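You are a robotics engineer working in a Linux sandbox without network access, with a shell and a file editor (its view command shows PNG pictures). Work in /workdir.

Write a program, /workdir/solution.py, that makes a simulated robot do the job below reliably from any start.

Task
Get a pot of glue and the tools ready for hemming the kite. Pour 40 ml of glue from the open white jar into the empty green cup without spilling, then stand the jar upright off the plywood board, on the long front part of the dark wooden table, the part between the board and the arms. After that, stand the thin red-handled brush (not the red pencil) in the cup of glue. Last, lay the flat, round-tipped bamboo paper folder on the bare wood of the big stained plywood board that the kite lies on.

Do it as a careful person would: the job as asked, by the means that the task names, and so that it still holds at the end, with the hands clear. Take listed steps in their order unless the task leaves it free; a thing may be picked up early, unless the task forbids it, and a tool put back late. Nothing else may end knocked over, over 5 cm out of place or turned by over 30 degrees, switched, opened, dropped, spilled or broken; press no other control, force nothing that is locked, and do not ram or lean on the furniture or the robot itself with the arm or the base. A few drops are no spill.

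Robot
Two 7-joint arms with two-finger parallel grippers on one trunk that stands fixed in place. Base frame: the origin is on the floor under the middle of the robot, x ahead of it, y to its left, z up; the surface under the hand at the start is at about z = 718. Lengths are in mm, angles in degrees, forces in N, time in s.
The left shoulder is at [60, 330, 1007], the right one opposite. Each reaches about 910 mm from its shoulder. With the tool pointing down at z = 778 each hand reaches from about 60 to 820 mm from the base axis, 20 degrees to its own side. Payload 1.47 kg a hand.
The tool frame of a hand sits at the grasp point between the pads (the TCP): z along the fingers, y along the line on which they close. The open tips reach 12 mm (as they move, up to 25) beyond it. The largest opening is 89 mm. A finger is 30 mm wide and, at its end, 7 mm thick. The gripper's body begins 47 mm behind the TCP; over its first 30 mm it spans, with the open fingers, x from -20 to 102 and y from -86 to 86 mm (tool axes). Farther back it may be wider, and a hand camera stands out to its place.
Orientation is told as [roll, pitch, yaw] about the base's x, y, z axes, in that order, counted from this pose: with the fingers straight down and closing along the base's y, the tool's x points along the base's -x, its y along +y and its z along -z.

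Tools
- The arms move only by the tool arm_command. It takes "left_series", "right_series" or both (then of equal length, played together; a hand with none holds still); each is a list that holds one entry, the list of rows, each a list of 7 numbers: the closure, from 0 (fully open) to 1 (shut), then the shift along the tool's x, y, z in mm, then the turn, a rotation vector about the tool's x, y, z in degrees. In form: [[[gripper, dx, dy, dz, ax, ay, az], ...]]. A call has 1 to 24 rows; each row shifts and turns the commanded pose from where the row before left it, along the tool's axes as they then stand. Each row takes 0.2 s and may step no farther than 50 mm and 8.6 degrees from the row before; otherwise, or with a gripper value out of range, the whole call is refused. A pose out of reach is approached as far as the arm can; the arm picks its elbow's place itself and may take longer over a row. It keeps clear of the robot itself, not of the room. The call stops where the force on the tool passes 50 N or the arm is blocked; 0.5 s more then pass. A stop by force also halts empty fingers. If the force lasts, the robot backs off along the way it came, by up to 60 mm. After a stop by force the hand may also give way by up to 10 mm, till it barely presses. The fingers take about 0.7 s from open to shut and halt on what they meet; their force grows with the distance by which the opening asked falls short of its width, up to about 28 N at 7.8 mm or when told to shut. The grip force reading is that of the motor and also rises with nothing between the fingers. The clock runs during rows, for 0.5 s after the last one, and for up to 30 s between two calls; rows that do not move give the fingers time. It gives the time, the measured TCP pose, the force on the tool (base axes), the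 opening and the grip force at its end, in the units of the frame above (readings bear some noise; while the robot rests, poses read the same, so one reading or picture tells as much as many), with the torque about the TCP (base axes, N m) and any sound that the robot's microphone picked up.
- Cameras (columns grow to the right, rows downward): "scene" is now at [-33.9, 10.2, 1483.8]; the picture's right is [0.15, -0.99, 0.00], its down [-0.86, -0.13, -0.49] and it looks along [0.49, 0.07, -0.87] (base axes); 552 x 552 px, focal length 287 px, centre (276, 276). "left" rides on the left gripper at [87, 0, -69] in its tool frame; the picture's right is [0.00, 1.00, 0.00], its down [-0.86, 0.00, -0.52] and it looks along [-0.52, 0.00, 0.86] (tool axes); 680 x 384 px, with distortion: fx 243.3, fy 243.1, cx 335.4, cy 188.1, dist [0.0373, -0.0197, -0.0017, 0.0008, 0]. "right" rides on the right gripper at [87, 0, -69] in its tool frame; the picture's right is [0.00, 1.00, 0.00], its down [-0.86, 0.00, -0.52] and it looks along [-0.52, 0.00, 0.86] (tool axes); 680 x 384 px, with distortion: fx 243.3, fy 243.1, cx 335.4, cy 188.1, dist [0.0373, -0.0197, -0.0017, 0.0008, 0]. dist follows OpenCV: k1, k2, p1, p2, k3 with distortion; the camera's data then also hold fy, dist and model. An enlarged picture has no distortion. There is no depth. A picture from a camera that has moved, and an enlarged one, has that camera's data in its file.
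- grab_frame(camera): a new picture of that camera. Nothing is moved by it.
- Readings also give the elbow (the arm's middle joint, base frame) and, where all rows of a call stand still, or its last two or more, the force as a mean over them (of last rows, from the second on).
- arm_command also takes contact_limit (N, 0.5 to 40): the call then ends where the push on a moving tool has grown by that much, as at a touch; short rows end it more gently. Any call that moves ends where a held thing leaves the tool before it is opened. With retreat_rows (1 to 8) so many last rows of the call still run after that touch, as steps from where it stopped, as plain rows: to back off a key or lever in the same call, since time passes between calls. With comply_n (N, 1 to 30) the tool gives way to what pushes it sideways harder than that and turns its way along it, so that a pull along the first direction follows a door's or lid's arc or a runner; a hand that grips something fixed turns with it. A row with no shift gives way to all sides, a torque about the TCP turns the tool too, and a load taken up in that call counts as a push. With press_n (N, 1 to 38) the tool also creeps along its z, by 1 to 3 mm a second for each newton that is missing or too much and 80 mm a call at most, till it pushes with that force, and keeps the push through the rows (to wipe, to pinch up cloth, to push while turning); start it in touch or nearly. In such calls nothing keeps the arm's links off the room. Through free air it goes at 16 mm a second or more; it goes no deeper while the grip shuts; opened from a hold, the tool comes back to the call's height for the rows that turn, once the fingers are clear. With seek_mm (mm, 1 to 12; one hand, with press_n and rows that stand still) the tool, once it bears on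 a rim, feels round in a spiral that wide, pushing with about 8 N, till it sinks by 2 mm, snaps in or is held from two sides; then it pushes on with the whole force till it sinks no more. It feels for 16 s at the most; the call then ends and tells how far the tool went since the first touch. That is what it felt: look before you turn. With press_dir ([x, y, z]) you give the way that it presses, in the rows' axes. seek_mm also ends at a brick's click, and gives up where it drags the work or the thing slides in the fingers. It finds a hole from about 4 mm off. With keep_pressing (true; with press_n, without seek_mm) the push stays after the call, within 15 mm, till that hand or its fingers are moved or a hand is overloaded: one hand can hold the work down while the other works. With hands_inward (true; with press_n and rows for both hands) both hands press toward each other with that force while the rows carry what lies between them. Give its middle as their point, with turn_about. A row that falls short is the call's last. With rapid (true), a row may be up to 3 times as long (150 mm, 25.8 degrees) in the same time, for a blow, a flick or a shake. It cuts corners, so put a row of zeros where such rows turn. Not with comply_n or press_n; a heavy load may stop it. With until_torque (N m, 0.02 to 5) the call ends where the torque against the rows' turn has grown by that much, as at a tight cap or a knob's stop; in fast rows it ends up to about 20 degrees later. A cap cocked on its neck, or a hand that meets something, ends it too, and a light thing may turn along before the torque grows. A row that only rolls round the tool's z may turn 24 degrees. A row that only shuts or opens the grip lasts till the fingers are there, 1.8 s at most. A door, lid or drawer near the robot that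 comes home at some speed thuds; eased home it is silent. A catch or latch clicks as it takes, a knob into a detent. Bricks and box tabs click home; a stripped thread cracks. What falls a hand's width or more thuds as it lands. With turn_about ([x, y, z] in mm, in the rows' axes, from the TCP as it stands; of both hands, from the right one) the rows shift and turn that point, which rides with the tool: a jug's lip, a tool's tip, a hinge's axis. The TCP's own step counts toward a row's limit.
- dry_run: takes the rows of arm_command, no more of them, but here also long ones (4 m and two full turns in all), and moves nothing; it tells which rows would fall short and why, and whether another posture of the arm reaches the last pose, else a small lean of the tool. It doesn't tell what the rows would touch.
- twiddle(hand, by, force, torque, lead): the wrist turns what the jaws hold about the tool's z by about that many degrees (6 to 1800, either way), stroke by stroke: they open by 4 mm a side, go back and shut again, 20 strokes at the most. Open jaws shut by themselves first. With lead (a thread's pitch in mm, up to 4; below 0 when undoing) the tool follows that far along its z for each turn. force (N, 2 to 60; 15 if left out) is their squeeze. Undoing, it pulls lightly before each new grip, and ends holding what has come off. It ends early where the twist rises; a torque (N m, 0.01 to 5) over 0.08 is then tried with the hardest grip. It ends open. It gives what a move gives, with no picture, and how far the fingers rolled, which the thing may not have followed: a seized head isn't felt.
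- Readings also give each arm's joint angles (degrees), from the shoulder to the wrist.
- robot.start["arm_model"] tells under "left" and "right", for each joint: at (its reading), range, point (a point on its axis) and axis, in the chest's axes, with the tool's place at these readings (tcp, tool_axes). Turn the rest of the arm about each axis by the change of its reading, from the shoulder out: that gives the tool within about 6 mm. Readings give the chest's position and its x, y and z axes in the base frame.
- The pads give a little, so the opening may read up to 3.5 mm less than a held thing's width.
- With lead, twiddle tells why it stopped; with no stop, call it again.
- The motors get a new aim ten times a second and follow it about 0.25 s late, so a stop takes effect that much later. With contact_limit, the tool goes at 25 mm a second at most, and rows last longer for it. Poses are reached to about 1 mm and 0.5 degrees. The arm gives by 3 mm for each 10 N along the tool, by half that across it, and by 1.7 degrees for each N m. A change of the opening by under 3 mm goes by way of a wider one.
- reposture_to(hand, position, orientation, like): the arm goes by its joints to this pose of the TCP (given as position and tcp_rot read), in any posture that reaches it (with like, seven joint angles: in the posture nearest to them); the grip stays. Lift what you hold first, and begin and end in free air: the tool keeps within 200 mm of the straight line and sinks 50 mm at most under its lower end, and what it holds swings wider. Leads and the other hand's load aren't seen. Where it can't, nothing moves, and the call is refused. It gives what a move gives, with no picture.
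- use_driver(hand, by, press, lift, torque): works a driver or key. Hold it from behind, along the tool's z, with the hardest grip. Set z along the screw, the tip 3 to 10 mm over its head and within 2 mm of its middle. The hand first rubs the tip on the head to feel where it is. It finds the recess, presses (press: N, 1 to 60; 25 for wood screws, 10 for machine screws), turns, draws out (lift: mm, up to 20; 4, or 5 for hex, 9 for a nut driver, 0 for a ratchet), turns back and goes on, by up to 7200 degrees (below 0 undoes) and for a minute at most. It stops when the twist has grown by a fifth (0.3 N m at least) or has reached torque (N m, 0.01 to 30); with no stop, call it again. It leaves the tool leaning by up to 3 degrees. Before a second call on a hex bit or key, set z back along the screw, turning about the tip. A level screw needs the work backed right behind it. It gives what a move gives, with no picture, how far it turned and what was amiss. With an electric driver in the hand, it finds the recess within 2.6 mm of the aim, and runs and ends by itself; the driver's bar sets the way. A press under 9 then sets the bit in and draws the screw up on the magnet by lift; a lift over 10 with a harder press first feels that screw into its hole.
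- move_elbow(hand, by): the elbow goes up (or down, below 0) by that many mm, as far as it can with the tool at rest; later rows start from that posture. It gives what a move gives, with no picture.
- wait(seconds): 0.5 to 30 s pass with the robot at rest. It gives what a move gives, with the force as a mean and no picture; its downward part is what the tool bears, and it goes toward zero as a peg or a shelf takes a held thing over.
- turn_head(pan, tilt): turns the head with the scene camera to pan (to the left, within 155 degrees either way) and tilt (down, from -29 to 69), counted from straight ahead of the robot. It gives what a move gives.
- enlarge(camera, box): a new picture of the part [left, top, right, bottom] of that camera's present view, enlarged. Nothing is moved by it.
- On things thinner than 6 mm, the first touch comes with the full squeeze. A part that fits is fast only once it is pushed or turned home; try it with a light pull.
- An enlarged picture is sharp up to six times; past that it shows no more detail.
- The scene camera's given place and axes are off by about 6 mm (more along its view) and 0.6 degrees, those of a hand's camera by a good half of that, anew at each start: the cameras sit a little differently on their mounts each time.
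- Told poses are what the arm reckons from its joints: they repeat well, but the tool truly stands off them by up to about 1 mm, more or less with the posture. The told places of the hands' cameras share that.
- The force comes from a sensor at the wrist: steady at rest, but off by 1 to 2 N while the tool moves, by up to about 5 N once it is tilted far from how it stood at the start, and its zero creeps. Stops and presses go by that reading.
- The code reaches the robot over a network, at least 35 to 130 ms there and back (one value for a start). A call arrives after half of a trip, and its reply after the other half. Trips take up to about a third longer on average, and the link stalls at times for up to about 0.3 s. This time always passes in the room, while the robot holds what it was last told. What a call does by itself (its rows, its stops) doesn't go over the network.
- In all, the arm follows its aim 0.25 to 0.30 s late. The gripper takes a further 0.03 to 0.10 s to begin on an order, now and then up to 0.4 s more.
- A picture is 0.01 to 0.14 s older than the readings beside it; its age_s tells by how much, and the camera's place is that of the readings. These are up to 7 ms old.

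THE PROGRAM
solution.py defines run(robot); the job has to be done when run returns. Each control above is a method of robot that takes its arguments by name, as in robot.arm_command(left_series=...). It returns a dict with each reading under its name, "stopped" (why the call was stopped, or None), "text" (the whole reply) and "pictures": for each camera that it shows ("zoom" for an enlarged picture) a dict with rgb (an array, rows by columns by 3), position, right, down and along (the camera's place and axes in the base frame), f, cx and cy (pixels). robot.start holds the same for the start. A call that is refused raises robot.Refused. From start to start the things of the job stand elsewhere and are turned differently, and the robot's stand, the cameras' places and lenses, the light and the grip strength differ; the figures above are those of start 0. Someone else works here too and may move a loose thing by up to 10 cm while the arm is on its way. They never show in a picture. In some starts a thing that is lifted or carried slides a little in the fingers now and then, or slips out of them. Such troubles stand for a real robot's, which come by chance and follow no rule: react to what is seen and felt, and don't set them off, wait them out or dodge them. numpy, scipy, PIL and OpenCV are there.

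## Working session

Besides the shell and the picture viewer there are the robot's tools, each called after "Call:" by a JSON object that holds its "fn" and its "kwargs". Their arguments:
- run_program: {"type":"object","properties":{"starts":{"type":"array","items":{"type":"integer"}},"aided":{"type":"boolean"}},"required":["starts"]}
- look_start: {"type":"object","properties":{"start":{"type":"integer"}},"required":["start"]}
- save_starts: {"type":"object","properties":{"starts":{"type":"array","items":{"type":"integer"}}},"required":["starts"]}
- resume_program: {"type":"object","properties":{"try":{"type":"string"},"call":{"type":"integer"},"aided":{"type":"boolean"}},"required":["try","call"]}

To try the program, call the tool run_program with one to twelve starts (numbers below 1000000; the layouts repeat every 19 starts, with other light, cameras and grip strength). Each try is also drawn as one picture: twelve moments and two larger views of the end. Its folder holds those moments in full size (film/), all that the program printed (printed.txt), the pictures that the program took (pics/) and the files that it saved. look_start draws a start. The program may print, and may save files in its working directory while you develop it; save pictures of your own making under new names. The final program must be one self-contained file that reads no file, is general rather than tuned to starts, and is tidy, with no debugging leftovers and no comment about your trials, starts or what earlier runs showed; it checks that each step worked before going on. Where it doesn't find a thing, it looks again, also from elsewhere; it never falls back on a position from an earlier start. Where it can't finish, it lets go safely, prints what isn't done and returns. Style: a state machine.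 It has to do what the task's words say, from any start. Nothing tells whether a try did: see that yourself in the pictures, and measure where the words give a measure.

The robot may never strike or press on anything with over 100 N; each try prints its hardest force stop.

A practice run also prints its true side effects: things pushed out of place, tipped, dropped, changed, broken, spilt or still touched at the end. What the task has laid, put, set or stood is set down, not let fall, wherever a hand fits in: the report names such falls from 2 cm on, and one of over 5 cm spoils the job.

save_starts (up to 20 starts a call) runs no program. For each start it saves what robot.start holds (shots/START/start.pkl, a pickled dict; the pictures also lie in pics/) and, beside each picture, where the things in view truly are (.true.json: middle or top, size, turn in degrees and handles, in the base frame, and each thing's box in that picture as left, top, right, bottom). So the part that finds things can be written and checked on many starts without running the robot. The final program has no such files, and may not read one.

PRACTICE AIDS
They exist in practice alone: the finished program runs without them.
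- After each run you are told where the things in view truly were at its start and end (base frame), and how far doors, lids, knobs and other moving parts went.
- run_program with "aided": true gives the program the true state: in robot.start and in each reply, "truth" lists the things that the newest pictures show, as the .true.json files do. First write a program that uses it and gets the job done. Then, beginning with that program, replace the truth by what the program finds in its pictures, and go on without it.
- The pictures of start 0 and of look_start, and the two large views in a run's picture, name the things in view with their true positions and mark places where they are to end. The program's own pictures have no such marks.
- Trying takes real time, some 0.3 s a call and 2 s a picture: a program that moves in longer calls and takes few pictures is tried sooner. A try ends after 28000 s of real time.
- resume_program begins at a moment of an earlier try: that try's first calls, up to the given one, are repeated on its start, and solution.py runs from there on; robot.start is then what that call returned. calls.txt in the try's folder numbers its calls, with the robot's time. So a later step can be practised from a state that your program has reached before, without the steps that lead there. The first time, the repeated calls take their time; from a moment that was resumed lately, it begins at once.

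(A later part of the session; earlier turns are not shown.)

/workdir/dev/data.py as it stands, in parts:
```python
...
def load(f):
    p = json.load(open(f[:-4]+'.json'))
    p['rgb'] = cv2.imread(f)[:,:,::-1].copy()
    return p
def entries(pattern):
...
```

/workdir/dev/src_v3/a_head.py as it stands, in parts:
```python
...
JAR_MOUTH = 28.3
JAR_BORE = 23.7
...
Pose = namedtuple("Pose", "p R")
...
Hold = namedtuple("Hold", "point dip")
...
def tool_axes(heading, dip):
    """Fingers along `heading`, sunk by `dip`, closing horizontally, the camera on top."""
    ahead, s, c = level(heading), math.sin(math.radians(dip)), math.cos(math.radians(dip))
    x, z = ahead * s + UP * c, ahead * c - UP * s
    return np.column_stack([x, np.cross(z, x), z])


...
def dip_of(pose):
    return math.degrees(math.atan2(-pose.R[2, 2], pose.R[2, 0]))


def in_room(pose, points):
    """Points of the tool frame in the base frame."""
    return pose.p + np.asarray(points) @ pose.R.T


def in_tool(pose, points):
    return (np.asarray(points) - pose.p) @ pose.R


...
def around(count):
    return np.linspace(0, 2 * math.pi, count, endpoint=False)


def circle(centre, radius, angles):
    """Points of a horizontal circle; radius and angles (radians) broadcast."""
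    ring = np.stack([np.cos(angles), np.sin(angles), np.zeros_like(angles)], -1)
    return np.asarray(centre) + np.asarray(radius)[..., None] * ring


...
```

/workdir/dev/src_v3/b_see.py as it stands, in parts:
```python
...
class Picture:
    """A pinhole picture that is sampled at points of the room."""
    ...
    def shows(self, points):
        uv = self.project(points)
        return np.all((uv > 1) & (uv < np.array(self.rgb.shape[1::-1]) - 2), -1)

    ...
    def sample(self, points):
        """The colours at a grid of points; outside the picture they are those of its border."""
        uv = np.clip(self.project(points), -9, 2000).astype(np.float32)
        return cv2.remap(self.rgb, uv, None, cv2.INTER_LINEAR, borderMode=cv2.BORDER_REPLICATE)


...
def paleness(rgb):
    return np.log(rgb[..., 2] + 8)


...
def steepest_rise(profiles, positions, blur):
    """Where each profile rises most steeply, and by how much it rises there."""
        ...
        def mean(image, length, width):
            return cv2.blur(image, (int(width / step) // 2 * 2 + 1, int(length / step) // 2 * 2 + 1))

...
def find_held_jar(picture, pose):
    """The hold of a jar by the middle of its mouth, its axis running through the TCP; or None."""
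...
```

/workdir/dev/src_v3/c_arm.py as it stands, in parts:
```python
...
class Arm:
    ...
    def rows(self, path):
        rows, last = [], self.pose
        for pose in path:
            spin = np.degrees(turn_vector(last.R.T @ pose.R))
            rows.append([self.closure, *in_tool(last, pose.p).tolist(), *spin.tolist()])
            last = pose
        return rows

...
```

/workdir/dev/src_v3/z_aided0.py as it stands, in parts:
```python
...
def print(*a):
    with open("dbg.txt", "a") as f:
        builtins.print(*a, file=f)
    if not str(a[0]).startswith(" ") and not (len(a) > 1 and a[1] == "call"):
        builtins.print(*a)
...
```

Call:
{"fn": "run_program", "kwargs": {"starts": [1,4,6,7,8,9,11,12,13,16], "aided": true}}

```text
start 1: the program ran to its end; ended at 64 s after 61 calls; force stops 0; side effects: spilled 42 ml or g; glue jar is still touched; something was spilt; picture: runs/022_start1/film.png
truly, at the start (base frame, mm): glue jar middle [721.0, -94.0, 766.0], turned -94.0 degrees; rinse cup middle [510.0, -57.0, 761.0], turned 20.0 degrees; bench front leaf top [375.0, -3.0, 718.0], turned -90.0 degrees; glue brush middle [627.0, -349.0, 723.0], turned 93.0 degrees; bamboo paper folder middle [341.0, -164.0, 721.0], turned -176.0 degrees; plywood work board top [910.0, -280.0, 720.0], turned -90.0 degrees; paper offcut middle [490.0, -387.0, 720.0], its own corners [[468.0, -348.0, 718.0], [478.0, -400.0, 722.0], [507.0, -430.0, 718.0], [499.0, -326.0, 718.0]], 100% lying open; paper offcut middle [522.0, -353.0, 719.0], its own corners [[500.0, -323.0, 718.0], [469.0, -346.0, 718.0], [558.0, -386.0, 718.0], [555.0, -353.0, 718.0]], 100% lying open; paper offcut middle [552.0, -320.0, 719.0], its own corners [[532.0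, -307.0, 723.0], [535.0, -344.0, 719.0], [567.0, -355.0, 718.0], [568.0, -296.0, 718.0]], 100% lying open
truly, at the end (base frame, mm): glue jar middle [546.0, -173.0, 887.0], turned -45.0 degrees; rinse cup middle [510.0, -57.0, 761.0], turned 20.0 degrees; bench front leaf top [375.0, -3.0, 718.0], turned -90.0 degrees; glue brush middle [627.0, -349.0, 723.0], turned 93.0 degrees; bamboo paper folder middle [341.0, -164.0, 721.0], turned -176.0 degrees; plywood work board top [910.0, -280.0, 720.0], turned -90.0 degrees; paper offcut middle [552.0, -320.0, 719.0], its own corners [[532.0, -307.0, 723.0], [535.0, -344.0, 719.0], [567.0, -355.0, 718.0], [568.0, -296.0, 718.0]], 100% lying open; paper scrap middle [713.0, -167.0, 721.0], its own corners [[700.0, -163.0, 720.0], [715.0, -180.0, 720.0], [724.0, -174.0, 720.0], [712.0, -153.0, 720.0]], 100% lying open; paper offcut middle [522.0, -353.0, 719.0], its own corners [[500.0, -323.0, 718.0], [469.0, -346.0, 718.0], [558.0, -386.0, 718.0], [555.0, -353.0, 718.0]], 100% lying open; paper offcut middle [490.0, -387.0, 720.0], its own corners [[468.0, -348.0, 718.0], [478.0, -400.0, 722.0], [507.0, -430.0, 718.0], [499.0, -326.0, 718.0]], 100% lying open; paper offcut middle [547.0, -414.0, 720.0], its own corners [[542.0, -389.0, 718.0], [533.0, -430.0, 718.0], [558.0, -423.0, 720.0], [559.0, -403.0, 718.0]], 100% lying open; paper offcut middle [523.0, -435.0, 720.0], its own corners [[502.0, -427.0, 719.0], [507.0, -437.0, 719.0], [545.0, -450.0, 718.0], [531.0, -428.0, 718.0]], 100% lying open; paper offcut middle [485.0, -458.0, 720.0], its own corners [[449.0, -444.0, 718.0], [460.0, -470.0, 718.0], [494.0, -473.0, 721.0], [518.0, -445.0, 718.0]], 100% lying open; line spool middle [505.0, -528.0, 738.0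], turned -70.0 degrees; small open bag middle [505.0, -528.0, 734.0]; glue jar cap middle [903.0, -123.0, 727.0], turned -90.0 degrees
R (95, 3.5) ramp 10.2 s [0, 0, 0, 0, -1, 0, 0]
END t 63.5

start 4: the program ran to its end; ended at 124 s after 120 calls; force stops 0; side effects: spilled 44 ml or g; glue jar is still touched; something was spilt; picture: runs/022_start4/film.png
truly, at the start (base frame, mm): glue jar middle [703.0, -32.0, 766.0], turned 21.0 degrees; rinse cup middle [528.0, 18.0, 761.0], turned -101.0 degrees; bench front leaf top [375.0, 47.0, 718.0], turned -90.0 degrees; glue brush middle [673.0, -248.0, 723.0], turned -85.0 degrees; bamboo paper folder middle [378.0, -330.0, 721.0], turned -99.0 degrees; plywood work board top [910.0, -230.0, 720.0], turned -90.0 degrees; thread spool middle [485.0, 520.0, 739.0], turned -90.0 degrees; clothes peg middle [495.0, 590.0, 723.0], turned -70.0 degrees; clothes peg middle [570.0, 600.0, 723.0], turned -20.0 degrees; paper offcut middle [490.0, -337.0, 720.0], its own corners [[468.0, -298.0, 718.0], [478.0, -350.0, 722.0], [507.0, -380.0, 718.0], [499.0, -276.0, 718.0]], 100% lying open; paper offcut middle [522.0, -303.0, 719.0], its own corners [[500.0, -273.0, 718.0], [469.0, -296.0, 718.0], [558.0, -336.0, 718.0], [555.0, -303.0, 718.0]], 100% lying open; paper offcut middle [552.0, -270.0, 719.0], its own corners [[532.0, -257.0, 723.0], [535.0, -294.0, 719.0], [567.0, -305.0, 718.0], [568.0, -246.0, 718.0]], 100% lying open; pencil middle [630.0, 540.0, 722.0], turned -2.0 degrees; paper offcut middle [547.0, -364.0, 720.0], its own corners [[542.0, -339.0, 718.0], [533.0, -380.0, 718.0], [558.0, -373.0, 720.0], [559.0, -353.0, 718.0]], 100% lying open; paper offcut middle [523.0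, -385.0, 720.0], its own corners [[502.0, -377.0, 719.0], [507.0, -387.0, 719.0], [545.0, -400.0, 718.0], [531.0, -378.0, 718.0]], 100% lying open; paper offcut middle [485.0, -408.0, 720.0], its own corners [[449.0, -394.0, 718.0], [460.0, -420.0, 718.0], [494.0, -423.0, 721.0], [518.0, -395.0, 718.0]], 100% lying open
truly, at the end (base frame, mm): glue jar middle [557.0, 94.0, 886.0], turned 53.0 degrees; rinse cup middle [542.0, -24.0, 761.0], turned -75.0 degrees; bench front leaf top [375.0, 47.0, 718.0], turned -90.0 degrees; glue brush middle [673.0, -248.0, 723.0], turned -85.0 degrees; bamboo paper folder middle [378.0, -330.0, 721.0], turned -99.0 degrees; plywood work board top [910.0, -230.0, 720.0], turned -90.0 degrees; paper scrap middle [713.0, -117.0, 721.0], its own corners [[700.0, -113.0, 720.0], [715.0, -130.0, 720.0], [724.0, -124.0, 720.0], [712.0, -103.0, 720.0]], 100% lying open; paper offcut middle [552.0, -270.0, 719.0], its own corners [[532.0, -257.0, 723.0], [535.0, -294.0, 719.0], [567.0, -305.0, 718.0], [568.0, -246.0, 718.0]], 100% lying open; line spool middle [505.0, -478.0, 738.0], turned -70.0 degrees; stirring stick middle [958.0, 54.0, 810.0], turned 147.0 degrees; small open bag middle [505.0, -478.0, 734.0]; glue jar cap middle [903.0, -73.0, 727.0], turned -90.0 degrees; stirring stick middle [957.0, 27.0, 798.0], turned 150.0 degrees; paper offcut middle [522.0, -303.0, 719.0], its own corners [[500.0, -273.0, 718.0], [469.0, -296.0, 718.0], [558.0, -336.0, 718.0], [555.0, -303.0, 718.0]], 100% lying open
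POUR: the jar has slid in the fingers
R (95, 3.5) ramp 9.4 s [0, 0, 0, 0, 0, 0, 0]
END t 123.5

start 6: the program ran to its end; ended at 63 s after 61 calls; force stops 0; side effects: spilled 48 ml or g; glue jar is still touched; something was spilt; picture: runs/022_start6/film.png
truly, at the start (base frame, mm): glue jar middle [817.0, -104.0, 766.0], turned -58.0 degrees; rinse cup middle [474.0, -81.0, 761.0], turned 92.0 degrees; bench front leaf top [375.0, -3.0, 718.0], turned -90.0 degrees; glue brush middle [678.0, -75.0, 723.0], turned -83.0 degrees; bamboo paper folder middle [322.0, -359.0, 721.0], turned -144.0 degrees; plywood work board top [910.0, -280.0, 720.0], turned -90.0 degrees; paper offcut middle [490.0, -387.0, 720.0], its own corners [[468.0, -348.0, 718.0], [478.0, -400.0, 722.0], [507.0, -430.0, 718.0], [499.0, -326.0, 718.0]], 100% lying open; paper offcut middle [522.0, -353.0, 719.0], its own corners [[500.0, -323.0, 718.0], [469.0, -346.0, 718.0], [558.0, -386.0, 718.0], [555.0, -353.0, 718.0]], 100% lying open; paper offcut middle [552.0, -320.0, 719.0], its own corners [[532.0, -307.0, 723.0], [535.0, -344.0, 719.0], [567.0, -355.0, 718.0], [568.0, -296.0, 718.0]], 100% lying open
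truly, at the end (base frame, mm): glue jar middle [508.0, -202.0, 894.0], turned -2.0 degrees; rinse cup middle [474.0, -81.0, 761.0], turned 92.0 degrees; bench front leaf top [375.0, -3.0, 718.0], turned -90.0 degrees; glue brush middle [678.0, -75.0, 723.0], turned -83.0 degrees; bamboo paper folder middle [322.0, -359.0, 721.0], turned -144.0 degrees; plywood work board top [910.0, -280.0, 720.0], turned -90.0 degrees; paper offcut middle [552.0, -320.0, 719.0], its own corners [[532.0, -307.0, 723.0], [535.0, -344.0, 719.0], [567.0, -355.0, 718.0], [568.0, -296.0, 718.0]], 100% lying open; paper offcut middle [522.0, -353.0, 719.0], its own corners [[500.0, -323.0, 718.0], [469.0, -346.0, 718.0], [558.0, -386.0, 718.0], [555.0, -353.0, 718.0]], 100% lying open; paper offcut middle [490.0, -387.0, 720.0], its own corners [[468.0, -348.0, 718.0], [478.0, -400.0, 722.0], [507.0, -430.0, 718.0], [499.0, -326.0, 718.0]], 100% lying open; paper scrap middle [713.0, -167.0, 721.0], its own corners [[700.0, -163.0, 720.0], [715.0, -180.0, 720.0], [724.0, -174.0, 720.0], [712.0, -153.0, 720.0]], 100% lying open; paper offcut middle [547.0, -414.0, 720.0], its own corners [[542.0, -389.0, 718.0], [533.0, -430.0, 718.0], [558.0, -423.0, 720.0], [559.0, -403.0, 718.0]], 100% lying open; paper offcut middle [523.0, -435.0, 720.0], its own corners [[502.0, -427.0, 719.0], [507.0, -437.0, 719.0], [545.0, -450.0, 718.0], [531.0, -428.0, 718.0]], 100% lying open; paper offcut middle [485.0, -458.0, 720.0], its own corners [[449.0, -444.0, 718.0], [460.0, -470.0, 718.0], [494.0, -473.0, 721.0], [518.0, -445.0, 718.0]], 100% lying open; line spool middle [505.0, -528.0, 738.0], turned -70.0 degrees; small open bag middle [505.0, -528.0, 734.0]; clothes peg middle [495.0, 540.0, 723.0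], turned -70.0 degrees
R (95, 3.5) ramp 9.9 s [-1, 0, 0, -1, -1, 0, 2]
END t 62.7

start 7: the program ran to its end; ended at 65 s after 61 calls; force stops 0; side effects: spilled 44 ml or g; glue jar is still touched; something was spilt; picture: runs/022_start7/film.png
truly, at the start (base frame, mm): glue jar middle [794.0, -37.0, 766.0], turned 76.0 degrees; rinse cup middle [366.0, -5.0, 761.0], turned 159.0 degrees; bench front leaf top [375.0, 47.0, 718.0], turned -90.0 degrees; glue brush middle [656.0, -344.0, 723.0], turned -40.0 degrees; bamboo paper folder middle [264.0, -219.0, 721.0], turned -37.0 degrees; plywood work board top [910.0, -230.0, 720.0], turned -90.0 degrees; paper offcut middle [490.0, -337.0, 720.0], its own corners [[468.0, -298.0, 718.0], [478.0, -350.0, 722.0], [507.0, -380.0, 718.0], [499.0, -276.0, 718.0]], 100% lying open; paper offcut middle [522.0, -303.0, 719.0], its own corners [[500.0, -273.0, 718.0], [469.0, -296.0, 718.0], [558.0, -336.0, 718.0], [555.0, -303.0, 718.0]], 100% lying open; paper offcut middle [552.0, -270.0, 719.0], its own corners [[532.0, -257.0, 723.0], [535.0, -294.0, 719.0], [567.0, -305.0, 718.0], [568.0, -246.0, 718.0]], 100% lying open; paper offcut middle [485.0, -408.0, 720.0], its own corners [[449.0, -394.0, 718.0], [460.0, -420.0, 718.0], [494.0, -423.0, 721.0], [518.0, -395.0, 718.0]], 100% lying open; paper offcut middle [523.0, -385.0, 720.0], its own corners [[502.0, -377.0, 719.0], [507.0, -387.0, 719.0], [545.0, -400.0, 718.0], [531.0, -378.0, 718.0]], 100% lying open; paper offcut middle [547.0, -364.0, 720.0], its own corners [[542.0, -339.0, 718.0], [533.0, -380.0, 718.0], [558.0, -373.0, 720.0], [559.0, -353.0, 718.0]], 100% lying open; line spool middle [505.0, -478.0, 738.0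], turned -70.0 degrees; small open bag middle [505.0, -478.0, 734.0]
truly, at the end (base frame, mm): glue jar middle [432.0, -112.0, 887.0], turned 140.0 degrees; rinse cup middle [366.0, -5.0, 761.0], turned 159.0 degrees; bench front leaf top [375.0, 47.0, 718.0], turned -90.0 degrees; glue brush middle [656.0, -344.0, 723.0], turned -40.0 degrees; bamboo paper folder middle [264.0, -219.0, 721.0], turned -37.0 degrees; plywood work board top [910.0, -230.0, 720.0], turned -90.0 degrees; paper offcut middle [552.0, -270.0, 719.0], its own corners [[532.0, -257.0, 723.0], [535.0, -294.0, 719.0], [567.0, -305.0, 718.0], [568.0, -246.0, 718.0]], 100% lying open; paper offcut middle [522.0, -303.0, 719.0], its own corners [[500.0, -273.0, 718.0], [469.0, -296.0, 718.0], [558.0, -336.0, 718.0], [555.0, -303.0, 718.0]], 100% lying open; paper offcut middle [490.0, -337.0, 720.0], its own corners [[468.0, -298.0, 718.0], [478.0, -350.0, 722.0], [507.0, -380.0, 718.0], [499.0, -276.0, 718.0]], 100% lying open; paper offcut middle [547.0, -364.0, 720.0], its own corners [[542.0, -339.0, 718.0], [533.0, -380.0, 718.0], [558.0, -373.0, 720.0], [559.0, -353.0, 718.0]], 100% lying open; paper scrap middle [713.0, -117.0, 721.0], its own corners [[700.0, -113.0, 720.0], [715.0, -130.0, 720.0], [724.0, -124.0, 720.0], [712.0, -103.0, 720.0]], 100% lying open; paper offcut middle [523.0, -385.0, 720.0], its own corners [[502.0, -377.0, 719.0], [507.0, -387.0, 719.0], [545.0, -400.0, 718.0], [531.0, -378.0, 718.0]], 100% lying open; paper offcut middle [485.0, -408.0, 720.0], its own corners [[449.0, -394.0, 718.0], [460.0, -420.0, 718.0], [494.0, -423.0, 721.0], [518.0, -395.0, 718.0]], 100% lying open; clothes peg middle [495.0, 590.0, 723.0], turned -70.0 degrees; thread spool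 middle [485.0, 520.0, 739.0], turned -90.0 degrees; line spool middle [505.0, -478.0, 738.0], turned -70.0 degrees
R (95, 3.5) ramp 9.2 s [-1, 1, 0, 0, 0, 0, 0]
END t 64.6

start 8: the program ran to its end; ended at 63 s after 61 calls; force stops 0; side effects: spilled 42 ml or g; glue jar is still touched; something was spilt; picture: runs/022_start8/film.png
truly, at the start (base frame, mm): glue jar middle [769.0, -28.0, 766.0], turned 46.0 degrees; rinse cup middle [501.0, -2.0, 761.0], turned -142.0 degrees; bench front leaf top [375.0, 47.0, 718.0], turned -90.0 degrees; glue brush middle [659.0, -314.0, 723.0], turned 91.0 degrees; bamboo paper folder middle [441.0, -195.0, 721.0], turned -107.0 degrees; plywood work board top [910.0, -230.0, 720.0], turned -90.0 degrees; paper offcut middle [490.0, -337.0, 720.0], its own corners [[468.0, -298.0, 718.0], [478.0, -350.0, 722.0], [507.0, -380.0, 718.0], [499.0, -276.0, 718.0]], 100% lying open; paper offcut middle [522.0, -303.0, 719.0], its own corners [[500.0, -273.0, 718.0], [469.0, -296.0, 718.0], [558.0, -336.0, 718.0], [555.0, -303.0, 718.0]], 100% lying open; paper offcut middle [552.0, -270.0, 719.0], its own corners [[532.0, -257.0, 723.0], [535.0, -294.0, 719.0], [567.0, -305.0, 718.0], [568.0, -246.0, 718.0]], 100% lying open; paper offcut middle [485.0, -408.0, 720.0], its own corners [[449.0, -394.0, 718.0], [460.0, -420.0, 718.0], [494.0, -423.0, 721.0], [518.0, -395.0, 718.0]], 100% lying open; paper offcut middle [523.0, -385.0, 720.0], its own corners [[502.0, -377.0, 719.0], [507.0, -387.0, 719.0], [545.0, -400.0, 718.0], [531.0, -378.0, 718.0]], 100% lying open; paper offcut middle [547.0, -364.0, 720.0], its own corners [[542.0, -339.0, 718.0], [533.0, -380.0, 718.0], [558.0, -373.0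, 720.0], [559.0, -353.0, 718.0]], 100% lying open; line spool middle [505.0, -478.0, 738.0], turned -70.0 degrees; small open bag middle [505.0, -478.0, 734.0]
truly, at the end (base frame, mm): glue jar middle [545.0, -118.0, 887.0], turned 99.0 degrees; rinse cup middle [501.0, -2.0, 761.0], turned -142.0 degrees; bench front leaf top [375.0, 47.0, 718.0], turned -90.0 degrees; glue brush middle [659.0, -314.0, 723.0], turned 91.0 degrees; bamboo paper folder middle [441.0, -195.0, 721.0], turned -107.0 degrees; paper offcut middle [552.0, -270.0, 719.0], its own corners [[532.0, -257.0, 723.0], [535.0, -294.0, 719.0], [567.0, -305.0, 718.0], [568.0, -246.0, 718.0]], 100% lying open; paper scrap middle [713.0, -117.0, 721.0], its own corners [[700.0, -113.0, 720.0], [715.0, -130.0, 720.0], [724.0, -124.0, 720.0], [712.0, -103.0, 720.0]], 100% lying open; paper offcut middle [522.0, -303.0, 719.0], its own corners [[500.0, -273.0, 718.0], [469.0, -296.0, 718.0], [558.0, -336.0, 718.0], [555.0, -303.0, 718.0]], 100% lying open; paper offcut middle [490.0, -337.0, 720.0], its own corners [[468.0, -298.0, 718.0], [478.0, -350.0, 722.0], [507.0, -380.0, 718.0], [499.0, -276.0, 718.0]], 100% lying open; paper offcut middle [547.0, -364.0, 720.0], its own corners [[542.0, -339.0, 718.0], [533.0, -380.0, 718.0], [558.0, -373.0, 720.0], [559.0, -353.0, 718.0]], 100% lying open; paper offcut middle [523.0, -385.0, 720.0], its own corners [[502.0, -377.0, 719.0], [507.0, -387.0, 719.0], [545.0, -400.0, 718.0], [531.0, -378.0, 718.0]], 100% lying open; paper offcut middle [485.0, -408.0, 720.0], its own corners [[449.0, -394.0, 718.0], [460.0, -420.0, 718.0], [494.0, -423.0, 721.0], [518.0, -395.0, 718.0]], 100% lying open; clothes peg middle [495.0, 590.0, 723.0], turned -70.0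 degrees; thread spool middle [485.0, 520.0, 739.0], turned -90.0 degrees; line spool middle [505.0, -478.0, 738.0], turned -70.0 degrees; glue jar cap middle [903.0, -73.0, 727.0], turned -90.0 degrees
R (95, 3.5) ramp 9.6 s [-1, 0, 0, 0, -1, 0, 0]
END t 62.8

start 9: the program ran to its end; ended at 62 s after 61 calls; force stops 0; side effects: spilled 42 ml or g; glue jar is still touched; something was spilt; picture: runs/022_start9/film.png
truly, at the start (base frame, mm): glue jar middle [786.0, 0.0, 766.0], turned 16.0 degrees; rinse cup middle [525.0, 17.0, 761.0], turned -53.0 degrees; bench front leaf top [375.0, 47.0, 718.0], turned -90.0 degrees; glue brush middle [649.0, -291.0, 723.0], turned 124.0 degrees; bamboo paper folder middle [311.0, -230.0, 721.0], turned -170.0 degrees; plywood work board top [910.0, -230.0, 720.0], turned -90.0 degrees; paper offcut middle [490.0, -337.0, 720.0], its own corners [[468.0, -298.0, 718.0], [478.0, -350.0, 722.0], [507.0, -380.0, 718.0], [499.0, -276.0, 718.0]], 100% lying open; paper offcut middle [522.0, -303.0, 719.0], its own corners [[500.0, -273.0, 718.0], [469.0, -296.0, 718.0], [558.0, -336.0, 718.0], [555.0, -303.0, 718.0]], 100% lying open; paper offcut middle [552.0, -270.0, 719.0], its own corners [[532.0, -257.0, 723.0], [535.0, -294.0, 719.0], [567.0, -305.0, 718.0], [568.0, -246.0, 718.0]], 100% lying open; paper offcut middle [485.0, -408.0, 720.0], its own corners [[449.0, -394.0, 718.0], [460.0, -420.0, 718.0], [494.0, -423.0, 721.0], [518.0, -395.0, 718.0]], 100% lying open; paper offcut middle [523.0, -385.0, 720.0], its own corners [[502.0, -377.0, 719.0], [507.0, -387.0, 719.0], [545.0, -400.0, 718.0], [531.0, -378.0, 718.0]], 100% lying open; paper offcut middle [547.0, -364.0, 720.0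], its own corners [[542.0, -339.0, 718.0], [533.0, -380.0, 718.0], [558.0, -373.0, 720.0], [559.0, -353.0, 718.0]], 100% lying open; line spool middle [505.0, -478.0, 738.0], turned -70.0 degrees; small open bag middle [505.0, -478.0, 734.0]
truly, at the end (base frame, mm): glue jar middle [573.0, -98.0, 888.0], turned 67.0 degrees; rinse cup middle [525.0, 17.0, 761.0], turned -53.0 degrees; bench front leaf top [375.0, 47.0, 718.0], turned -90.0 degrees; glue brush middle [649.0, -291.0, 723.0], turned 124.0 degrees; bamboo paper folder middle [311.0, -230.0, 721.0], turned -170.0 degrees; paper scrap middle [713.0, -117.0, 721.0], its own corners [[700.0, -113.0, 720.0], [715.0, -130.0, 720.0], [724.0, -124.0, 720.0], [712.0, -103.0, 720.0]], 100% lying open; paper offcut middle [552.0, -270.0, 719.0], its own corners [[532.0, -257.0, 723.0], [535.0, -294.0, 719.0], [567.0, -305.0, 718.0], [568.0, -246.0, 718.0]], 100% lying open; paper offcut middle [522.0, -303.0, 719.0], its own corners [[500.0, -273.0, 718.0], [469.0, -296.0, 718.0], [558.0, -336.0, 718.0], [555.0, -303.0, 718.0]], 100% lying open; paper offcut middle [490.0, -337.0, 720.0], its own corners [[468.0, -298.0, 718.0], [478.0, -350.0, 722.0], [507.0, -380.0, 718.0], [499.0, -276.0, 718.0]], 100% lying open; paper offcut middle [547.0, -364.0, 720.0], its own corners [[542.0, -339.0, 718.0], [533.0, -380.0, 718.0], [558.0, -373.0, 720.0], [559.0, -353.0, 718.0]], 100% lying open; paper offcut middle [523.0, -385.0, 720.0], its own corners [[502.0, -377.0, 719.0], [507.0, -387.0, 719.0], [545.0, -400.0, 718.0], [531.0, -378.0, 718.0]], 100% lying open; paper offcut middle [485.0, -408.0, 720.0], its own corners [[449.0, -394.0, 718.0], [460.0, -420.0, 718.0], [494.0, -423.0, 721.0], [518.0, -395.0,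 718.0]], 100% lying open; glue jar cap middle [903.0, -73.0, 727.0], turned -90.0 degrees; clothes peg middle [495.0, 590.0, 723.0], turned -70.0 degrees; thread spool middle [485.0, 520.0, 739.0], turned -90.0 degrees; clothes peg middle [570.0, 600.0, 723.0], turned -20.0 degrees
R (97, 0.5) ramp 9.9 s [0, 0, 0, 0, 0, 0, 0]
END t 61.5

start 11: the program ran to its end; ended at 61 s after 61 calls; force stops 0; side effects: spilled 40 ml or g; glue jar is still touched; something was spilt; picture: runs/022_start11/film.png
truly, at the start (base frame, mm): glue jar middle [756.0, -33.0, 766.0], turned -54.0 degrees; rinse cup middle [504.0, -15.0, 761.0], turned 158.0 degrees; bench front leaf top [375.0, 48.0, 718.0], turned -90.0 degrees; glue brush middle [632.0, -151.0, 723.0], turned 68.0 degrees; bamboo paper folder middle [239.0, -169.0, 721.0], turned -40.0 degrees; plywood work board top [910.0, -230.0, 720.0], turned -90.0 degrees; paper offcut middle [490.0, -337.0, 720.0], its own corners [[468.0, -298.0, 718.0], [478.0, -350.0, 722.0], [507.0, -380.0, 718.0], [499.0, -276.0, 718.0]], 100% lying open; paper offcut middle [522.0, -303.0, 719.0], its own corners [[500.0, -273.0, 718.0], [469.0, -295.0, 718.0], [558.0, -336.0, 718.0], [555.0, -303.0, 718.0]], 100% lying open; paper offcut middle [552.0, -270.0, 719.0], its own corners [[532.0, -257.0, 723.0], [535.0, -294.0, 719.0], [567.0, -305.0, 718.0], [568.0, -245.0, 718.0]], 100% lying open
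truly, at the end (base frame, mm): glue jar middle [545.0, -129.0, 888.0], turned -1.0 degrees; rinse cup middle [504.0, -15.0, 761.0], turned 158.0 degrees; bench front leaf top [375.0, 48.0, 718.0], turned -90.0 degrees; glue brush middle [632.0, -151.0, 723.0], turned 68.0 degrees; bamboo paper folder middle [239.0, -169.0, 721.0], turned -40.0 degrees; plywood work board top [910.0, -230.0, 720.0], turned -90.0 degrees; paper offcut middle [552.0, -270.0, 719.0], its own corners [[532.0, -257.0, 723.0], [535.0, -294.0, 719.0], [567.0, -305.0, 718.0], [568.0, -245.0, 718.0]], 100% lying open; paper scrap middle [713.0, -117.0, 721.0], its own corners [[700.0, -112.0, 720.0], [715.0, -130.0, 720.0], [724.0, -124.0, 720.0], [712.0, -103.0, 720.0]], 100% lying open; paper offcut middle [522.0, -303.0, 719.0], its own corners [[500.0, -273.0, 718.0], [469.0, -295.0, 718.0], [558.0, -336.0, 718.0], [555.0, -303.0, 718.0]], 100% lying open; paper offcut middle [490.0, -337.0, 720.0], its own corners [[468.0, -298.0, 718.0], [478.0, -350.0, 722.0], [507.0, -380.0, 718.0], [499.0, -276.0, 718.0]], 100% lying open; paper offcut middle [547.0, -364.0, 720.0], its own corners [[542.0, -339.0, 718.0], [533.0, -380.0, 718.0], [558.0, -373.0, 720.0], [559.0, -353.0, 718.0]], 100% lying open; paper offcut middle [523.0, -385.0, 720.0], its own corners [[502.0, -377.0, 719.0], [507.0, -387.0, 719.0], [545.0, -399.0, 718.0], [531.0, -378.0, 718.0]], 100% lying open; paper offcut middle [485.0, -408.0, 720.0], its own corners [[449.0, -394.0, 718.0], [460.0, -420.0, 718.0], [494.0, -423.0, 721.0], [518.0, -395.0, 718.0]], 100% lying open; line spool middle [505.0, -478.0, 738.0], turned -70.0 degrees; small open bag middle [505.0, -478.0, 734.0]; clothes peg middle [495.0, 590.0, 723.0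], turned -70.0 degrees
R (97, 0.5) ramp 9.7 s [0, 0, 0, 0, 0, 0, 0]
END t 60.7

start 12: the program ran to its end; ended at 64 s after 61 calls; force stops 0; side effects: spilled 44 ml or g; glue jar is still touched; something was spilt; picture: runs/022_start12/film.png
truly, at the start (base frame, mm): glue jar middle [659.0, -72.0, 766.0], turned 4.0 degrees; rinse cup middle [546.0, -3.0, 761.0], turned 172.0 degrees; bench front leaf top [375.0, 47.0, 718.0], turned -90.0 degrees; glue brush middle [645.0, -303.0, 723.0], turned 79.0 degrees; bamboo paper folder middle [438.0, -130.0, 721.0], turned 151.0 degrees; plywood work board top [910.0, -230.0, 720.0], turned -90.0 degrees; paper offcut middle [490.0, -337.0, 720.0], its own corners [[468.0, -298.0, 718.0], [478.0, -350.0, 722.0], [507.0, -380.0, 718.0], [499.0, -276.0, 718.0]], 100% lying open; paper offcut middle [522.0, -303.0, 719.0], its own corners [[500.0, -273.0, 718.0], [469.0, -296.0, 718.0], [558.0, -336.0, 718.0], [555.0, -303.0, 718.0]], 100% lying open; paper offcut middle [485.0, -408.0, 720.0], its own corners [[449.0, -394.0, 718.0], [460.0, -420.0, 718.0], [494.0, -423.0, 721.0], [518.0, -395.0, 718.0]], 100% lying open; paper offcut middle [552.0, -270.0, 719.0], its own corners [[532.0, -257.0, 723.0], [535.0, -294.0, 719.0], [567.0, -305.0, 718.0], [568.0, -246.0, 718.0]], 100% lying open; paper offcut middle [523.0, -385.0, 720.0], its own corners [[502.0, -377.0, 719.0], [507.0, -387.0, 719.0], [545.0, -400.0, 718.0], [531.0, -378.0, 718.0]], 100% lying open; paper offcut middle [547.0, -364.0, 720.0], its own corners [[542.0, -339.0, 718.0], [533.0, -380.0, 718.0], [558.0, -373.0, 720.0], [559.0, -353.0, 718.0]], 100% lying open; line spool middle [505.0, -478.0, 738.0],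 turned -70.0 degrees; small open bag middle [505.0, -478.0, 734.0]
truly, at the end (base frame, mm): glue jar middle [585.0, -120.0, 888.0], turned 56.0 degrees; rinse cup middle [546.0, -3.0, 761.0], turned 172.0 degrees; bench front leaf top [375.0, 47.0, 718.0], turned -90.0 degrees; glue brush middle [645.0, -303.0, 723.0], turned 79.0 degrees; bamboo paper folder middle [438.0, -130.0, 721.0], turned 151.0 degrees; paper scrap middle [713.0, -117.0, 721.0], its own corners [[700.0, -113.0, 720.0], [715.0, -130.0, 720.0], [724.0, -124.0, 720.0], [712.0, -103.0, 720.0]], 100% lying open; paper offcut middle [552.0, -270.0, 719.0], its own corners [[532.0, -257.0, 723.0], [535.0, -294.0, 719.0], [567.0, -305.0, 718.0], [568.0, -246.0, 718.0]], 100% lying open; paper offcut middle [522.0, -303.0, 719.0], its own corners [[500.0, -273.0, 718.0], [469.0, -296.0, 718.0], [558.0, -336.0, 718.0], [555.0, -303.0, 718.0]], 100% lying open; paper offcut middle [490.0, -337.0, 720.0], its own corners [[468.0, -298.0, 718.0], [478.0, -350.0, 722.0], [507.0, -380.0, 718.0], [499.0, -276.0, 718.0]], 100% lying open; paper offcut middle [547.0, -364.0, 720.0], its own corners [[542.0, -339.0, 718.0], [533.0, -380.0, 718.0], [558.0, -373.0, 720.0], [559.0, -353.0, 718.0]], 100% lying open; paper offcut middle [523.0, -385.0, 720.0], its own corners [[502.0, -377.0, 719.0], [507.0, -387.0, 719.0], [545.0, -400.0, 718.0], [531.0, -378.0, 718.0]], 100% lying open; paper offcut middle [485.0, -408.0, 720.0], its own corners [[449.0, -394.0, 718.0], [460.0, -420.0, 718.0], [494.0, -423.0, 721.0], [518.0, -395.0, 718.0]], 100% lying open; glue jar cap middle [903.0, -73.0, 727.0], turned -90.0 degrees; clothes peg middle [495.0, 590.0, 723.0], turned -70.0 degrees; thread spool middle [485.0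, 520.0, 739.0], turned -90.0 degrees; line spool middle [505.0, -478.0, 738.0], turned -70.0 degrees
R (95, 3.5) ramp 10.5 s [0, 1, 0, 0, 0, 0, 0]
END t 63.5

start 13: the program ran to its end; ended at 61 s after 61 calls; force stops 0; side effects: spilled 43 ml or g; glue jar is still touched; something was spilt; picture: runs/022_start13/film.png
truly, at the start (base frame, mm): glue jar middle [817.0, -54.0, 766.0], turned -58.0 degrees; rinse cup middle [519.0, -26.0, 761.0], turned 38.0 degrees; bench front leaf top [375.0, 47.0, 718.0], turned -90.0 degrees; glue brush middle [636.0, -218.0, 723.0], turned -79.0 degrees; bamboo paper folder middle [344.0, -85.0, 721.0], turned 57.0 degrees; plywood work board top [910.0, -230.0, 720.0], turned -90.0 degrees; paper offcut middle [490.0, -337.0, 720.0], its own corners [[468.0, -298.0, 718.0], [478.0, -350.0, 722.0], [507.0, -380.0, 718.0], [499.0, -276.0, 718.0]], 100% lying open; paper offcut middle [522.0, -303.0, 719.0], its own corners [[500.0, -273.0, 718.0], [469.0, -296.0, 718.0], [558.0, -336.0, 718.0], [555.0, -303.0, 718.0]], 100% lying open; paper offcut middle [485.0, -408.0, 720.0], its own corners [[449.0, -394.0, 718.0], [460.0, -420.0, 718.0], [494.0, -423.0, 721.0], [518.0, -395.0, 718.0]], 100% lying open; paper offcut middle [523.0, -385.0, 720.0], its own corners [[502.0, -377.0, 719.0], [507.0, -387.0, 719.0], [545.0, -400.0, 718.0], [531.0, -378.0, 718.0]], 100% lying open; paper offcut middle [547.0, -364.0, 720.0], its own corners [[542.0, -339.0, 718.0], [533.0, -380.0, 718.0], [558.0, -373.0, 720.0], [559.0, -353.0, 718.0]], 100% lying open; paper offcut middle [552.0, -270.0, 719.0], its own corners [[532.0, -257.0, 723.0], [535.0, -294.0, 719.0], [567.0, -305.0, 718.0], [568.0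, -246.0, 718.0]], 100% lying open; line spool middle [505.0, -478.0, 738.0], turned -70.0 degrees; small open bag middle [505.0, -478.0, 734.0]
truly, at the end (base frame, mm): glue jar middle [556.0, -145.0, 889.0], turned -5.0 degrees; rinse cup middle [519.0, -26.0, 761.0], turned 38.0 degrees; bench front leaf top [375.0, 47.0, 718.0], turned -90.0 degrees; glue brush middle [636.0, -218.0, 723.0], turned -79.0 degrees; bamboo paper folder middle [344.0, -85.0, 721.0], turned 57.0 degrees; plywood work board top [910.0, -230.0, 720.0], turned -90.0 degrees; paper offcut middle [552.0, -270.0, 719.0], its own corners [[532.0, -257.0, 723.0], [535.0, -294.0, 719.0], [567.0, -305.0, 718.0], [568.0, -246.0, 718.0]], 100% lying open; paper scrap middle [713.0, -117.0, 721.0], its own corners [[700.0, -113.0, 720.0], [715.0, -130.0, 720.0], [724.0, -124.0, 720.0], [712.0, -103.0, 720.0]], 100% lying open; paper offcut middle [522.0, -303.0, 719.0], its own corners [[500.0, -273.0, 718.0], [469.0, -296.0, 718.0], [558.0, -336.0, 718.0], [555.0, -303.0, 718.0]], 100% lying open; paper offcut middle [490.0, -337.0, 720.0], its own corners [[468.0, -298.0, 718.0], [478.0, -350.0, 722.0], [507.0, -380.0, 718.0], [499.0, -276.0, 718.0]], 100% lying open; paper offcut middle [547.0, -364.0, 720.0], its own corners [[542.0, -339.0, 718.0], [533.0, -380.0, 718.0], [558.0, -373.0, 720.0], [559.0, -353.0, 718.0]], 100% lying open; paper offcut middle [523.0, -385.0, 720.0], its own corners [[502.0, -377.0, 719.0], [507.0, -387.0, 719.0], [545.0, -400.0, 718.0], [531.0, -378.0, 718.0]], 100% lying open; paper offcut middle [485.0, -408.0, 720.0], its own corners [[449.0, -394.0, 718.0], [460.0, -420.0, 718.0], [494.0, -423.0, 721.0], [518.0, -395.0, 718.0]], 100% lying open; line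 spool middle [505.0, -478.0, 738.0], turned -70.0 degrees; small open bag middle [505.0, -478.0, 734.0]; clothes peg middle [495.0, 590.0, 723.0], turned -70.0 degrees
R (95, 3.5) ramp 9.2 s [0, 0, 0, 0, 0, 0, 0]
END t 61.4

start 16: the program ran to its end; ended at 69 s after 61 calls; force stops 0; side effects: spilled 40 ml or g; glue jar is still touched; something was spilt; picture: runs/022_start16/film.png
truly, at the start (base frame, mm): glue jar middle [725.0, -66.0, 766.0], turned 5.0 degrees; rinse cup middle [330.0, -37.0, 761.0], turned -4.0 degrees; bench front leaf top [375.0, -3.0, 718.0], turned -90.0 degrees; glue brush middle [718.0, -416.0, 724.0], turned 93.0 degrees; bamboo paper folder middle [334.0, -262.0, 721.0], turned -159.0 degrees; plywood work board top [910.0, -280.0, 720.0], turned -90.0 degrees; thread spool middle [485.0, 470.0, 739.0], turned -90.0 degrees; clothes peg middle [495.0, 540.0, 723.0], turned -70.0 degrees; paper offcut middle [490.0, -387.0, 720.0], its own corners [[468.0, -348.0, 718.0], [478.0, -400.0, 722.0], [507.0, -430.0, 718.0], [499.0, -326.0, 718.0]], 100% lying open; paper offcut middle [522.0, -353.0, 719.0], its own corners [[500.0, -323.0, 718.0], [469.0, -346.0, 718.0], [558.0, -386.0, 718.0], [555.0, -353.0, 718.0]], 100% lying open
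truly, at the end (base frame, mm): glue jar middle [396.0, -142.0, 891.0], turned 70.0 degrees; rinse cup middle [330.0, -37.0, 761.0], turned -4.0 degrees; bench front leaf top [375.0, -3.0, 718.0], turned -90.0 degrees; glue brush middle [718.0, -416.0, 724.0], turned 93.0 degrees; bamboo paper folder middle [334.0, -262.0, 721.0], turned -159.0 degrees; plywood work board top [910.0, -280.0, 720.0], turned -90.0 degrees; paper offcut middle [552.0, -320.0, 719.0], its own corners [[532.0, -307.0, 723.0], [535.0, -344.0, 719.0], [567.0, -355.0, 718.0], [568.0, -296.0, 718.0]], 100% lying open; paper offcut middle [522.0, -353.0, 719.0], its own corners [[500.0, -323.0, 718.0], [469.0, -346.0, 718.0], [558.0, -386.0, 718.0], [555.0, -353.0, 718.0]], 100% lying open; paper offcut middle [490.0, -387.0, 720.0], its own corners [[468.0, -348.0, 718.0], [478.0, -400.0, 722.0], [507.0, -430.0, 718.0], [499.0, -326.0, 718.0]], 100% lying open; paper scrap middle [713.0, -167.0, 721.0], its own corners [[700.0, -163.0, 720.0], [715.0, -180.0, 720.0], [724.0, -174.0, 720.0], [712.0, -153.0, 720.0]], 100% lying open; paper offcut middle [485.0, -458.0, 720.0], its own corners [[449.0, -444.0, 718.0], [460.0, -470.0, 718.0], [494.0, -473.0, 721.0], [518.0, -445.0, 718.0]], 100% lying open; clothes peg middle [495.0, 540.0, 723.0], turned -70.0 degrees; thread spool middle [485.0, 470.0, 739.0], turned -90.0 degrees; clothes peg middle [570.0, 550.0, 723.0], turned -20.0 degrees; line spool middle [505.0, -528.0, 738.0], turned -70.0 degrees; small open bag middle [505.0, -528.0, 734.0]
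R (95, 3.5) ramp 11.1 s [-2, -2, -2, -2, -1, -1, -1]
END t 68.9
```

```bash
cd /workdir; grep -E "moved|^[A-Z_]+[: ]" runs/022_start4/dbg.txt | cut -c1-110 | sed -n 4,9p; cat > dev/j4.py <<'EOF'
import sys,re,pickle; sys.path.insert(0,'/workdir/dev')
from data import *
exec(open('/workdir/dev/src/a_head.py').read())
S=[]
for pat in ('01[3-9]*','02*'):
    byrun={}
    for e in entries(pat): byrun.setdefault(e['run'],{})[e['n']]=e
    for run,E in byrun.items():
        ref=None
        for l in open(f'/workdir/runs/{run}/dbg.txt'):
            m=re.match(r'\s+jar (\d+) ',l)
            if not m or int(m[1]) not in E: continue
            e=E[int(m[1])]; t=e['truth']['jar']
            if e['state']=='TAKE_JAR': ref=e
            if t is None or ref is None: continue
            pose=Pose(np.array(e['p']),np.array(e['R']))
            if e['state']=='TAKE_JAR' or t['tilt']>45:
                S.append(dict(run=run,n=e['n'],file=e['file'],pose=tuple(pose),ref=ref['n'],state=e['state'],dip=dip_of(pose)-t['tilt'],centre=in_tool(pose,t['centre']),tilt=t['tilt']))
pickle.dump(S,open('/workdir/dev/jar_samples.pkl','wb')); print(len(S), sum(abs(s['dip']-22)>1.5 for s in S))
EOF
python3 dev/j4.py; cat > dev/j5.py <<'EOF'
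import sys,pickle,time; sys.path.insert(0,'/workdir/dev')
from data import *
exec(''.join(open('/workdir/dev/src/'+n+'.py').read() for n in ('a_head','b_see')))
S=pickle.load(open('/workdir/dev/jar_samples.pkl','rb'))
POINT=55*tool_axes(0,22)[2]
def evaluate(finder,show=True):
    refs={}; rows=[]; t0=time.time()
    for s in S:
        P=Picture(load(s['file'])); pose=Pose(*s['pose'])
        if s['state']=='TAKE_JAR':
            refs[s['run'],s['n']]=finder(P,pose,None); continue
        r=refs.get((s['run'],s['ref']))
        h=finder(P,pose,r) if r is not None else None
        if h is None: continue
        mouth=s['centre']+46*tool_axes(0,s['dip'])[2]
        rows.append((h.dip-s['dip'],np.linalg.norm(mouth-POINT),np.linalg.norm(h.point-mouth),s['dip'],s['tilt'],s['run'],s['n']))
    a=np.array([r[:5] for r in rows])
    for name,m in (('firm',a[:,1]<3),('slid',(a[:,1]>=3)&(a[:,1]<13))):
        print(name,m.sum(),'dip err mean %.2f sd %.2f p95 %.2f max %.2f | point err %.1f'%(a[m,0].mean(),a[m,0].std(),np.percentile(abs(a[m,0]),95),abs(a[m,0]).max(),a[m,2].mean()))
    print('time',round((time.time()-t0)/len(S),2)); return rows
def old(P,pose,ref):
    if ref is None:
        h=find_held_jar(P,pose); return h and h.point-POINT
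    return find_held_jar(P,Pose(in_room(pose,ref),pose.R))
if __name__=='__main__': evaluate(old)
EOF
python3 dev/j5.py
```

```text
BRING_JAR call 22 t 27.5 cpu 3 right [10, 48, 8, 94, 112, 41, -145] w 66.9
POUR: the jar has slid in the fingers
SET_JAR_DOWN call 49 t 45.0 cpu 4 right [53, 30, -28, 101, -9, 55, -77] w 66.9
SURVEY call 60 t 66.1 cpu 5 right [17, 6, 9, 131, 87, 61, -132] w 88.9
   moved 63 SURVEY jar [418.0, 124.0, 807.0] 53.0 -> [418.0, 123.0, 764.0] 53.0 0
   moved 63 SURVEY cup [528.0, 18.0, 761.0] -101.0 -> [542.0, -24.0, 761.0] -75.0 0
294 31
firm 100 dip err mean 0.88 sd 1.31 p95 2.80 max 7.50 | point err 3.2
slid 152 dip err mean 0.98 sd 1.32 p95 3.04 max 4.70 | point err 4.5
time 0.07
```

```bash
cd /workdir; cat > dev/j6.py <<'EOF'
import sys; sys.path.insert(0,'/workdir/dev')
from j5 import *
def mouth_edges(picture, pose, hold, reach):
    outward, spread = circle(np.zeros(3), 1.0, around(72)) @ tool_axes(0, hold.dip), np.linspace(-reach, reach, 41)
    edges, rises = [], []
    for radius, sign in ((JAR_BORE, 1), (JAR_MOUTH, -1)):
        points = in_room(pose, hold.point + (radius + spread)[:, None] * outward[:, None])
        edge, rise = steepest_rise(sign * paleness(picture.sample(points)), radius + spread, BLUR*20/reach)
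        edges.append(hold.point + edge[:, None] * outward); rises.append(rise*picture.shows(points).all(1)*(abs(edge-radius)<0.9*reach))
    return np.vstack(edges), np.concatenate(rises)
def radii(eye, edges, hold):
    axis = tool_axes(0, hold.dip)[2]
    rays = edges - eye
    return np.linalg.norm(eye + rays * (((hold.point - eye) @ axis) / (rays @ axis))[:, None] - hold.point, axis=1)
H0=Hold(POINT,22.0)
def new(P,pose,ref):
    if ref is None:
        h=find_held_jar(P,pose)
        if h is None: return None
        err=h.point-POINT; pose=Pose(in_room(pose,err),pose.R)
        e,r=mouth_edges(P,pose,H0,2.5)
        return err,np.linalg.norm(e-POINT,axis=1),r
    err,r0,w0=ref
    pose=Pose(in_room(pose,err),pose.R); h=find_held_jar(P,pose)
    if h is None: return None
    eye=in_tool(pose,P.position)
    for _ in range(2):
        e,w=mouth_edges(P,pose,h,2.5); good=(w>LEAST)&(w0>LEAST)
        def misfit(v):
            off=(radii(eye,e,Hold(v[:3],v[3]))-r0)[good]/SIG
            return np.r_[np.sign(off)*np.sqrt(np.log1p(off**2)), (v[3]-22)/PRIOR]
        v=least_squares(misfit,[*h.point,h.dip]).x; h=Hold(v[:3],v[3])
    return h
if __name__=='__main__':
  for BLUR,LEAST,SIG,PRIOR in ((0.25,0.08,0.2,3),(0.25,0.08,0.2,1),(0.4,0.05,0.2,2),(0.15,0.08,0.12,2)):
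    print(BLUR,LEAST,SIG,PRIOR); rows=evaluate(new)
EOF
python3 dev/j6.py; python3 - <<'EOF'
import pickle,numpy as np
S=pickle.load(open('/workdir/dev/jar_samples.pkl','rb'))
d={}
for s in S:
    if s['state']!='TAKE_JAR': d.setdefault((s['run'],s['ref']),[]).append(s['dip']-22)
print(sorted(round(float(np.mean(v[-3:])),1) for v in d.values()))
EOF
```

```text
0.25 0.08 0.2 3
firm 100 dip err mean -0.42 sd 1.68 p95 3.80 max 8.07 | point err 2.4
slid 152 dip err mean 0.23 sd 1.54 p95 3.78 max 7.75 | point err 3.7
time 0.09
0.25 0.08 0.2 1
firm 100 dip err mean -0.20 sd 1.01 p95 2.37 max 3.40 | point err 2.4
slid 152 dip err mean 0.04 sd 1.08 p95 2.59 max 4.35 | point err 3.7
time 0.09
0.4 0.05 0.2 2
firm 100 dip err mean -0.15 sd 1.69 p95 3.62 max 8.97 | point err 2.5
slid 152 dip err mean 0.11 sd 1.54 p95 3.41 max 4.71 | point err 3.7
time 0.09
0.15 0.08 0.12 2
firm 100 dip err mean -0.20 sd 1.52 p95 3.49 max 7.62 | point err 2.5
slid 152 dip err mean 0.21 sd 1.53 p95 3.61 max 6.09 | point err 3.8
time 0.09
[-3.5, -1.9, -0.7, -0.6, -0.4, -0.3, -0.3, -0.2, -0.1, -0.1, -0.1, -0.1, -0.1, 0.0, 0.0, 0.0, 0.0, 0.0, 0.0, -0.0, 0.0, 0.0, 0.1, 0.1, 0.1, 0.2, 0.2, 0.2, 0.3, 0.3, 0.4, 1.2, 1.2, 1.4, 1.9, 2.7, 3.4]
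```

```bash
cd /workdir; cat > dev/j7.py <<'EOF'
import sys; sys.path.insert(0,'/workdir/dev')
from j5 import *
from scipy.optimize import minimize
H0=Hold(POINT,22.0)
def pattern(P,pose,hold):
    ring=circle(np.zeros(3),np.arange(R0,R1,0.25)[:,None],around(480))@tool_axes(0,hold.dip)
    pale=paleness(P.sample(in_room(pose,hold.point+ring)))
    fine=cv2.GaussianBlur(pale,(0,0),B0)-cv2.GaussianBlur(pale,(0,0),B1)
    return fine/np.sqrt(cv2.GaussianBlur(fine**2,(0,0),8)+EPS**2)
def new(P,pose,ref):
    if ref is None:
        h=find_held_jar(P,pose)
        if h is None: return None
        err=h.point-POINT; pose=Pose(in_room(pose,err),pose.R)
        return err,pattern(P,pose,H0)
    err,T=ref
    pose=Pose(in_room(pose,err),pose.R); h=find_held_jar(P,pose)
    if h is None: return None
    best=None
    for d in (h.dip,22.0):
        x0=np.r_[h.point,d]
        r=minimize(lambda v:-np.mean(T*pattern(P,pose,Hold(v[:3],v[3]))),x0,method='Nelder-Mead',options=dict(initial_simplex=x0+np.vstack([np.zeros(4),np.diag([.8,.8,.8,1.5])]),xatol=0.05,fatol=1e-3,maxfev=200))
        if best is None or r.fun<best.fun: best=r
    return Hold(best.x[:3],best.x[3])
if __name__=='__main__':
  for R0,R1,B0,B1,EPS in ((22,30,1.5,5,0.02),(17,28,1.5,5,0.01)):
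    rows=evaluate(new)
    print([ (round(r[3]-22,1),round(r[0],1)) for r in rows if abs(r[3]-22)>1.5][::2])
EOF
python3 dev/j7.py | sed 's/np.float64//g'
```

```text
firm 100 dip err mean 1.19 sd 2.47 p95 5.01 max 11.08 | point err 2.9
slid 152 dip err mean 1.49 sd 2.28 p95 5.27 max 10.37 | point err 4.0
time 0.25
[(1.8, (-1.6)), (1.5, (0.4)), (1.5, (5.2)), (2.5, (-0.3)), (2.4, (1.1)), (2.4, (0.9)), (3.8, (-0.3)), (3.9, (0.7)), (-3.1, (0.4)), (-3.1, (5.0)), (-3.4, (0.5)), (-3.7, (4.6)), (1.8, (-0.2)), (2.3, (-0.1)), (1.6, (2.6)), (1.8, (-1.6))]
firm 100 dip err mean 1.30 sd 2.60 p95 5.89 max 8.52 | point err 2.6
slid 152 dip err mean 1.04 sd 2.96 p95 6.47 max 9.44 | point err 3.7
time 0.32
[(1.8, (-1.5)), (1.5, (1.3)), (1.5, (-1.2)), (2.5, (0.5)), (2.4, (-5.0)), (2.4, (1.6)), (3.8, (-0.2)), (3.9, (-0.3)), (-3.1, (-1.1)), (-3.1, (-2.4)), (-3.4, (7.5)), (-3.7, (-2.9)), (1.8, (1.1)), (2.3, (-0.5)), (1.6, (-3.7)), (1.8, (-2.3))]
```

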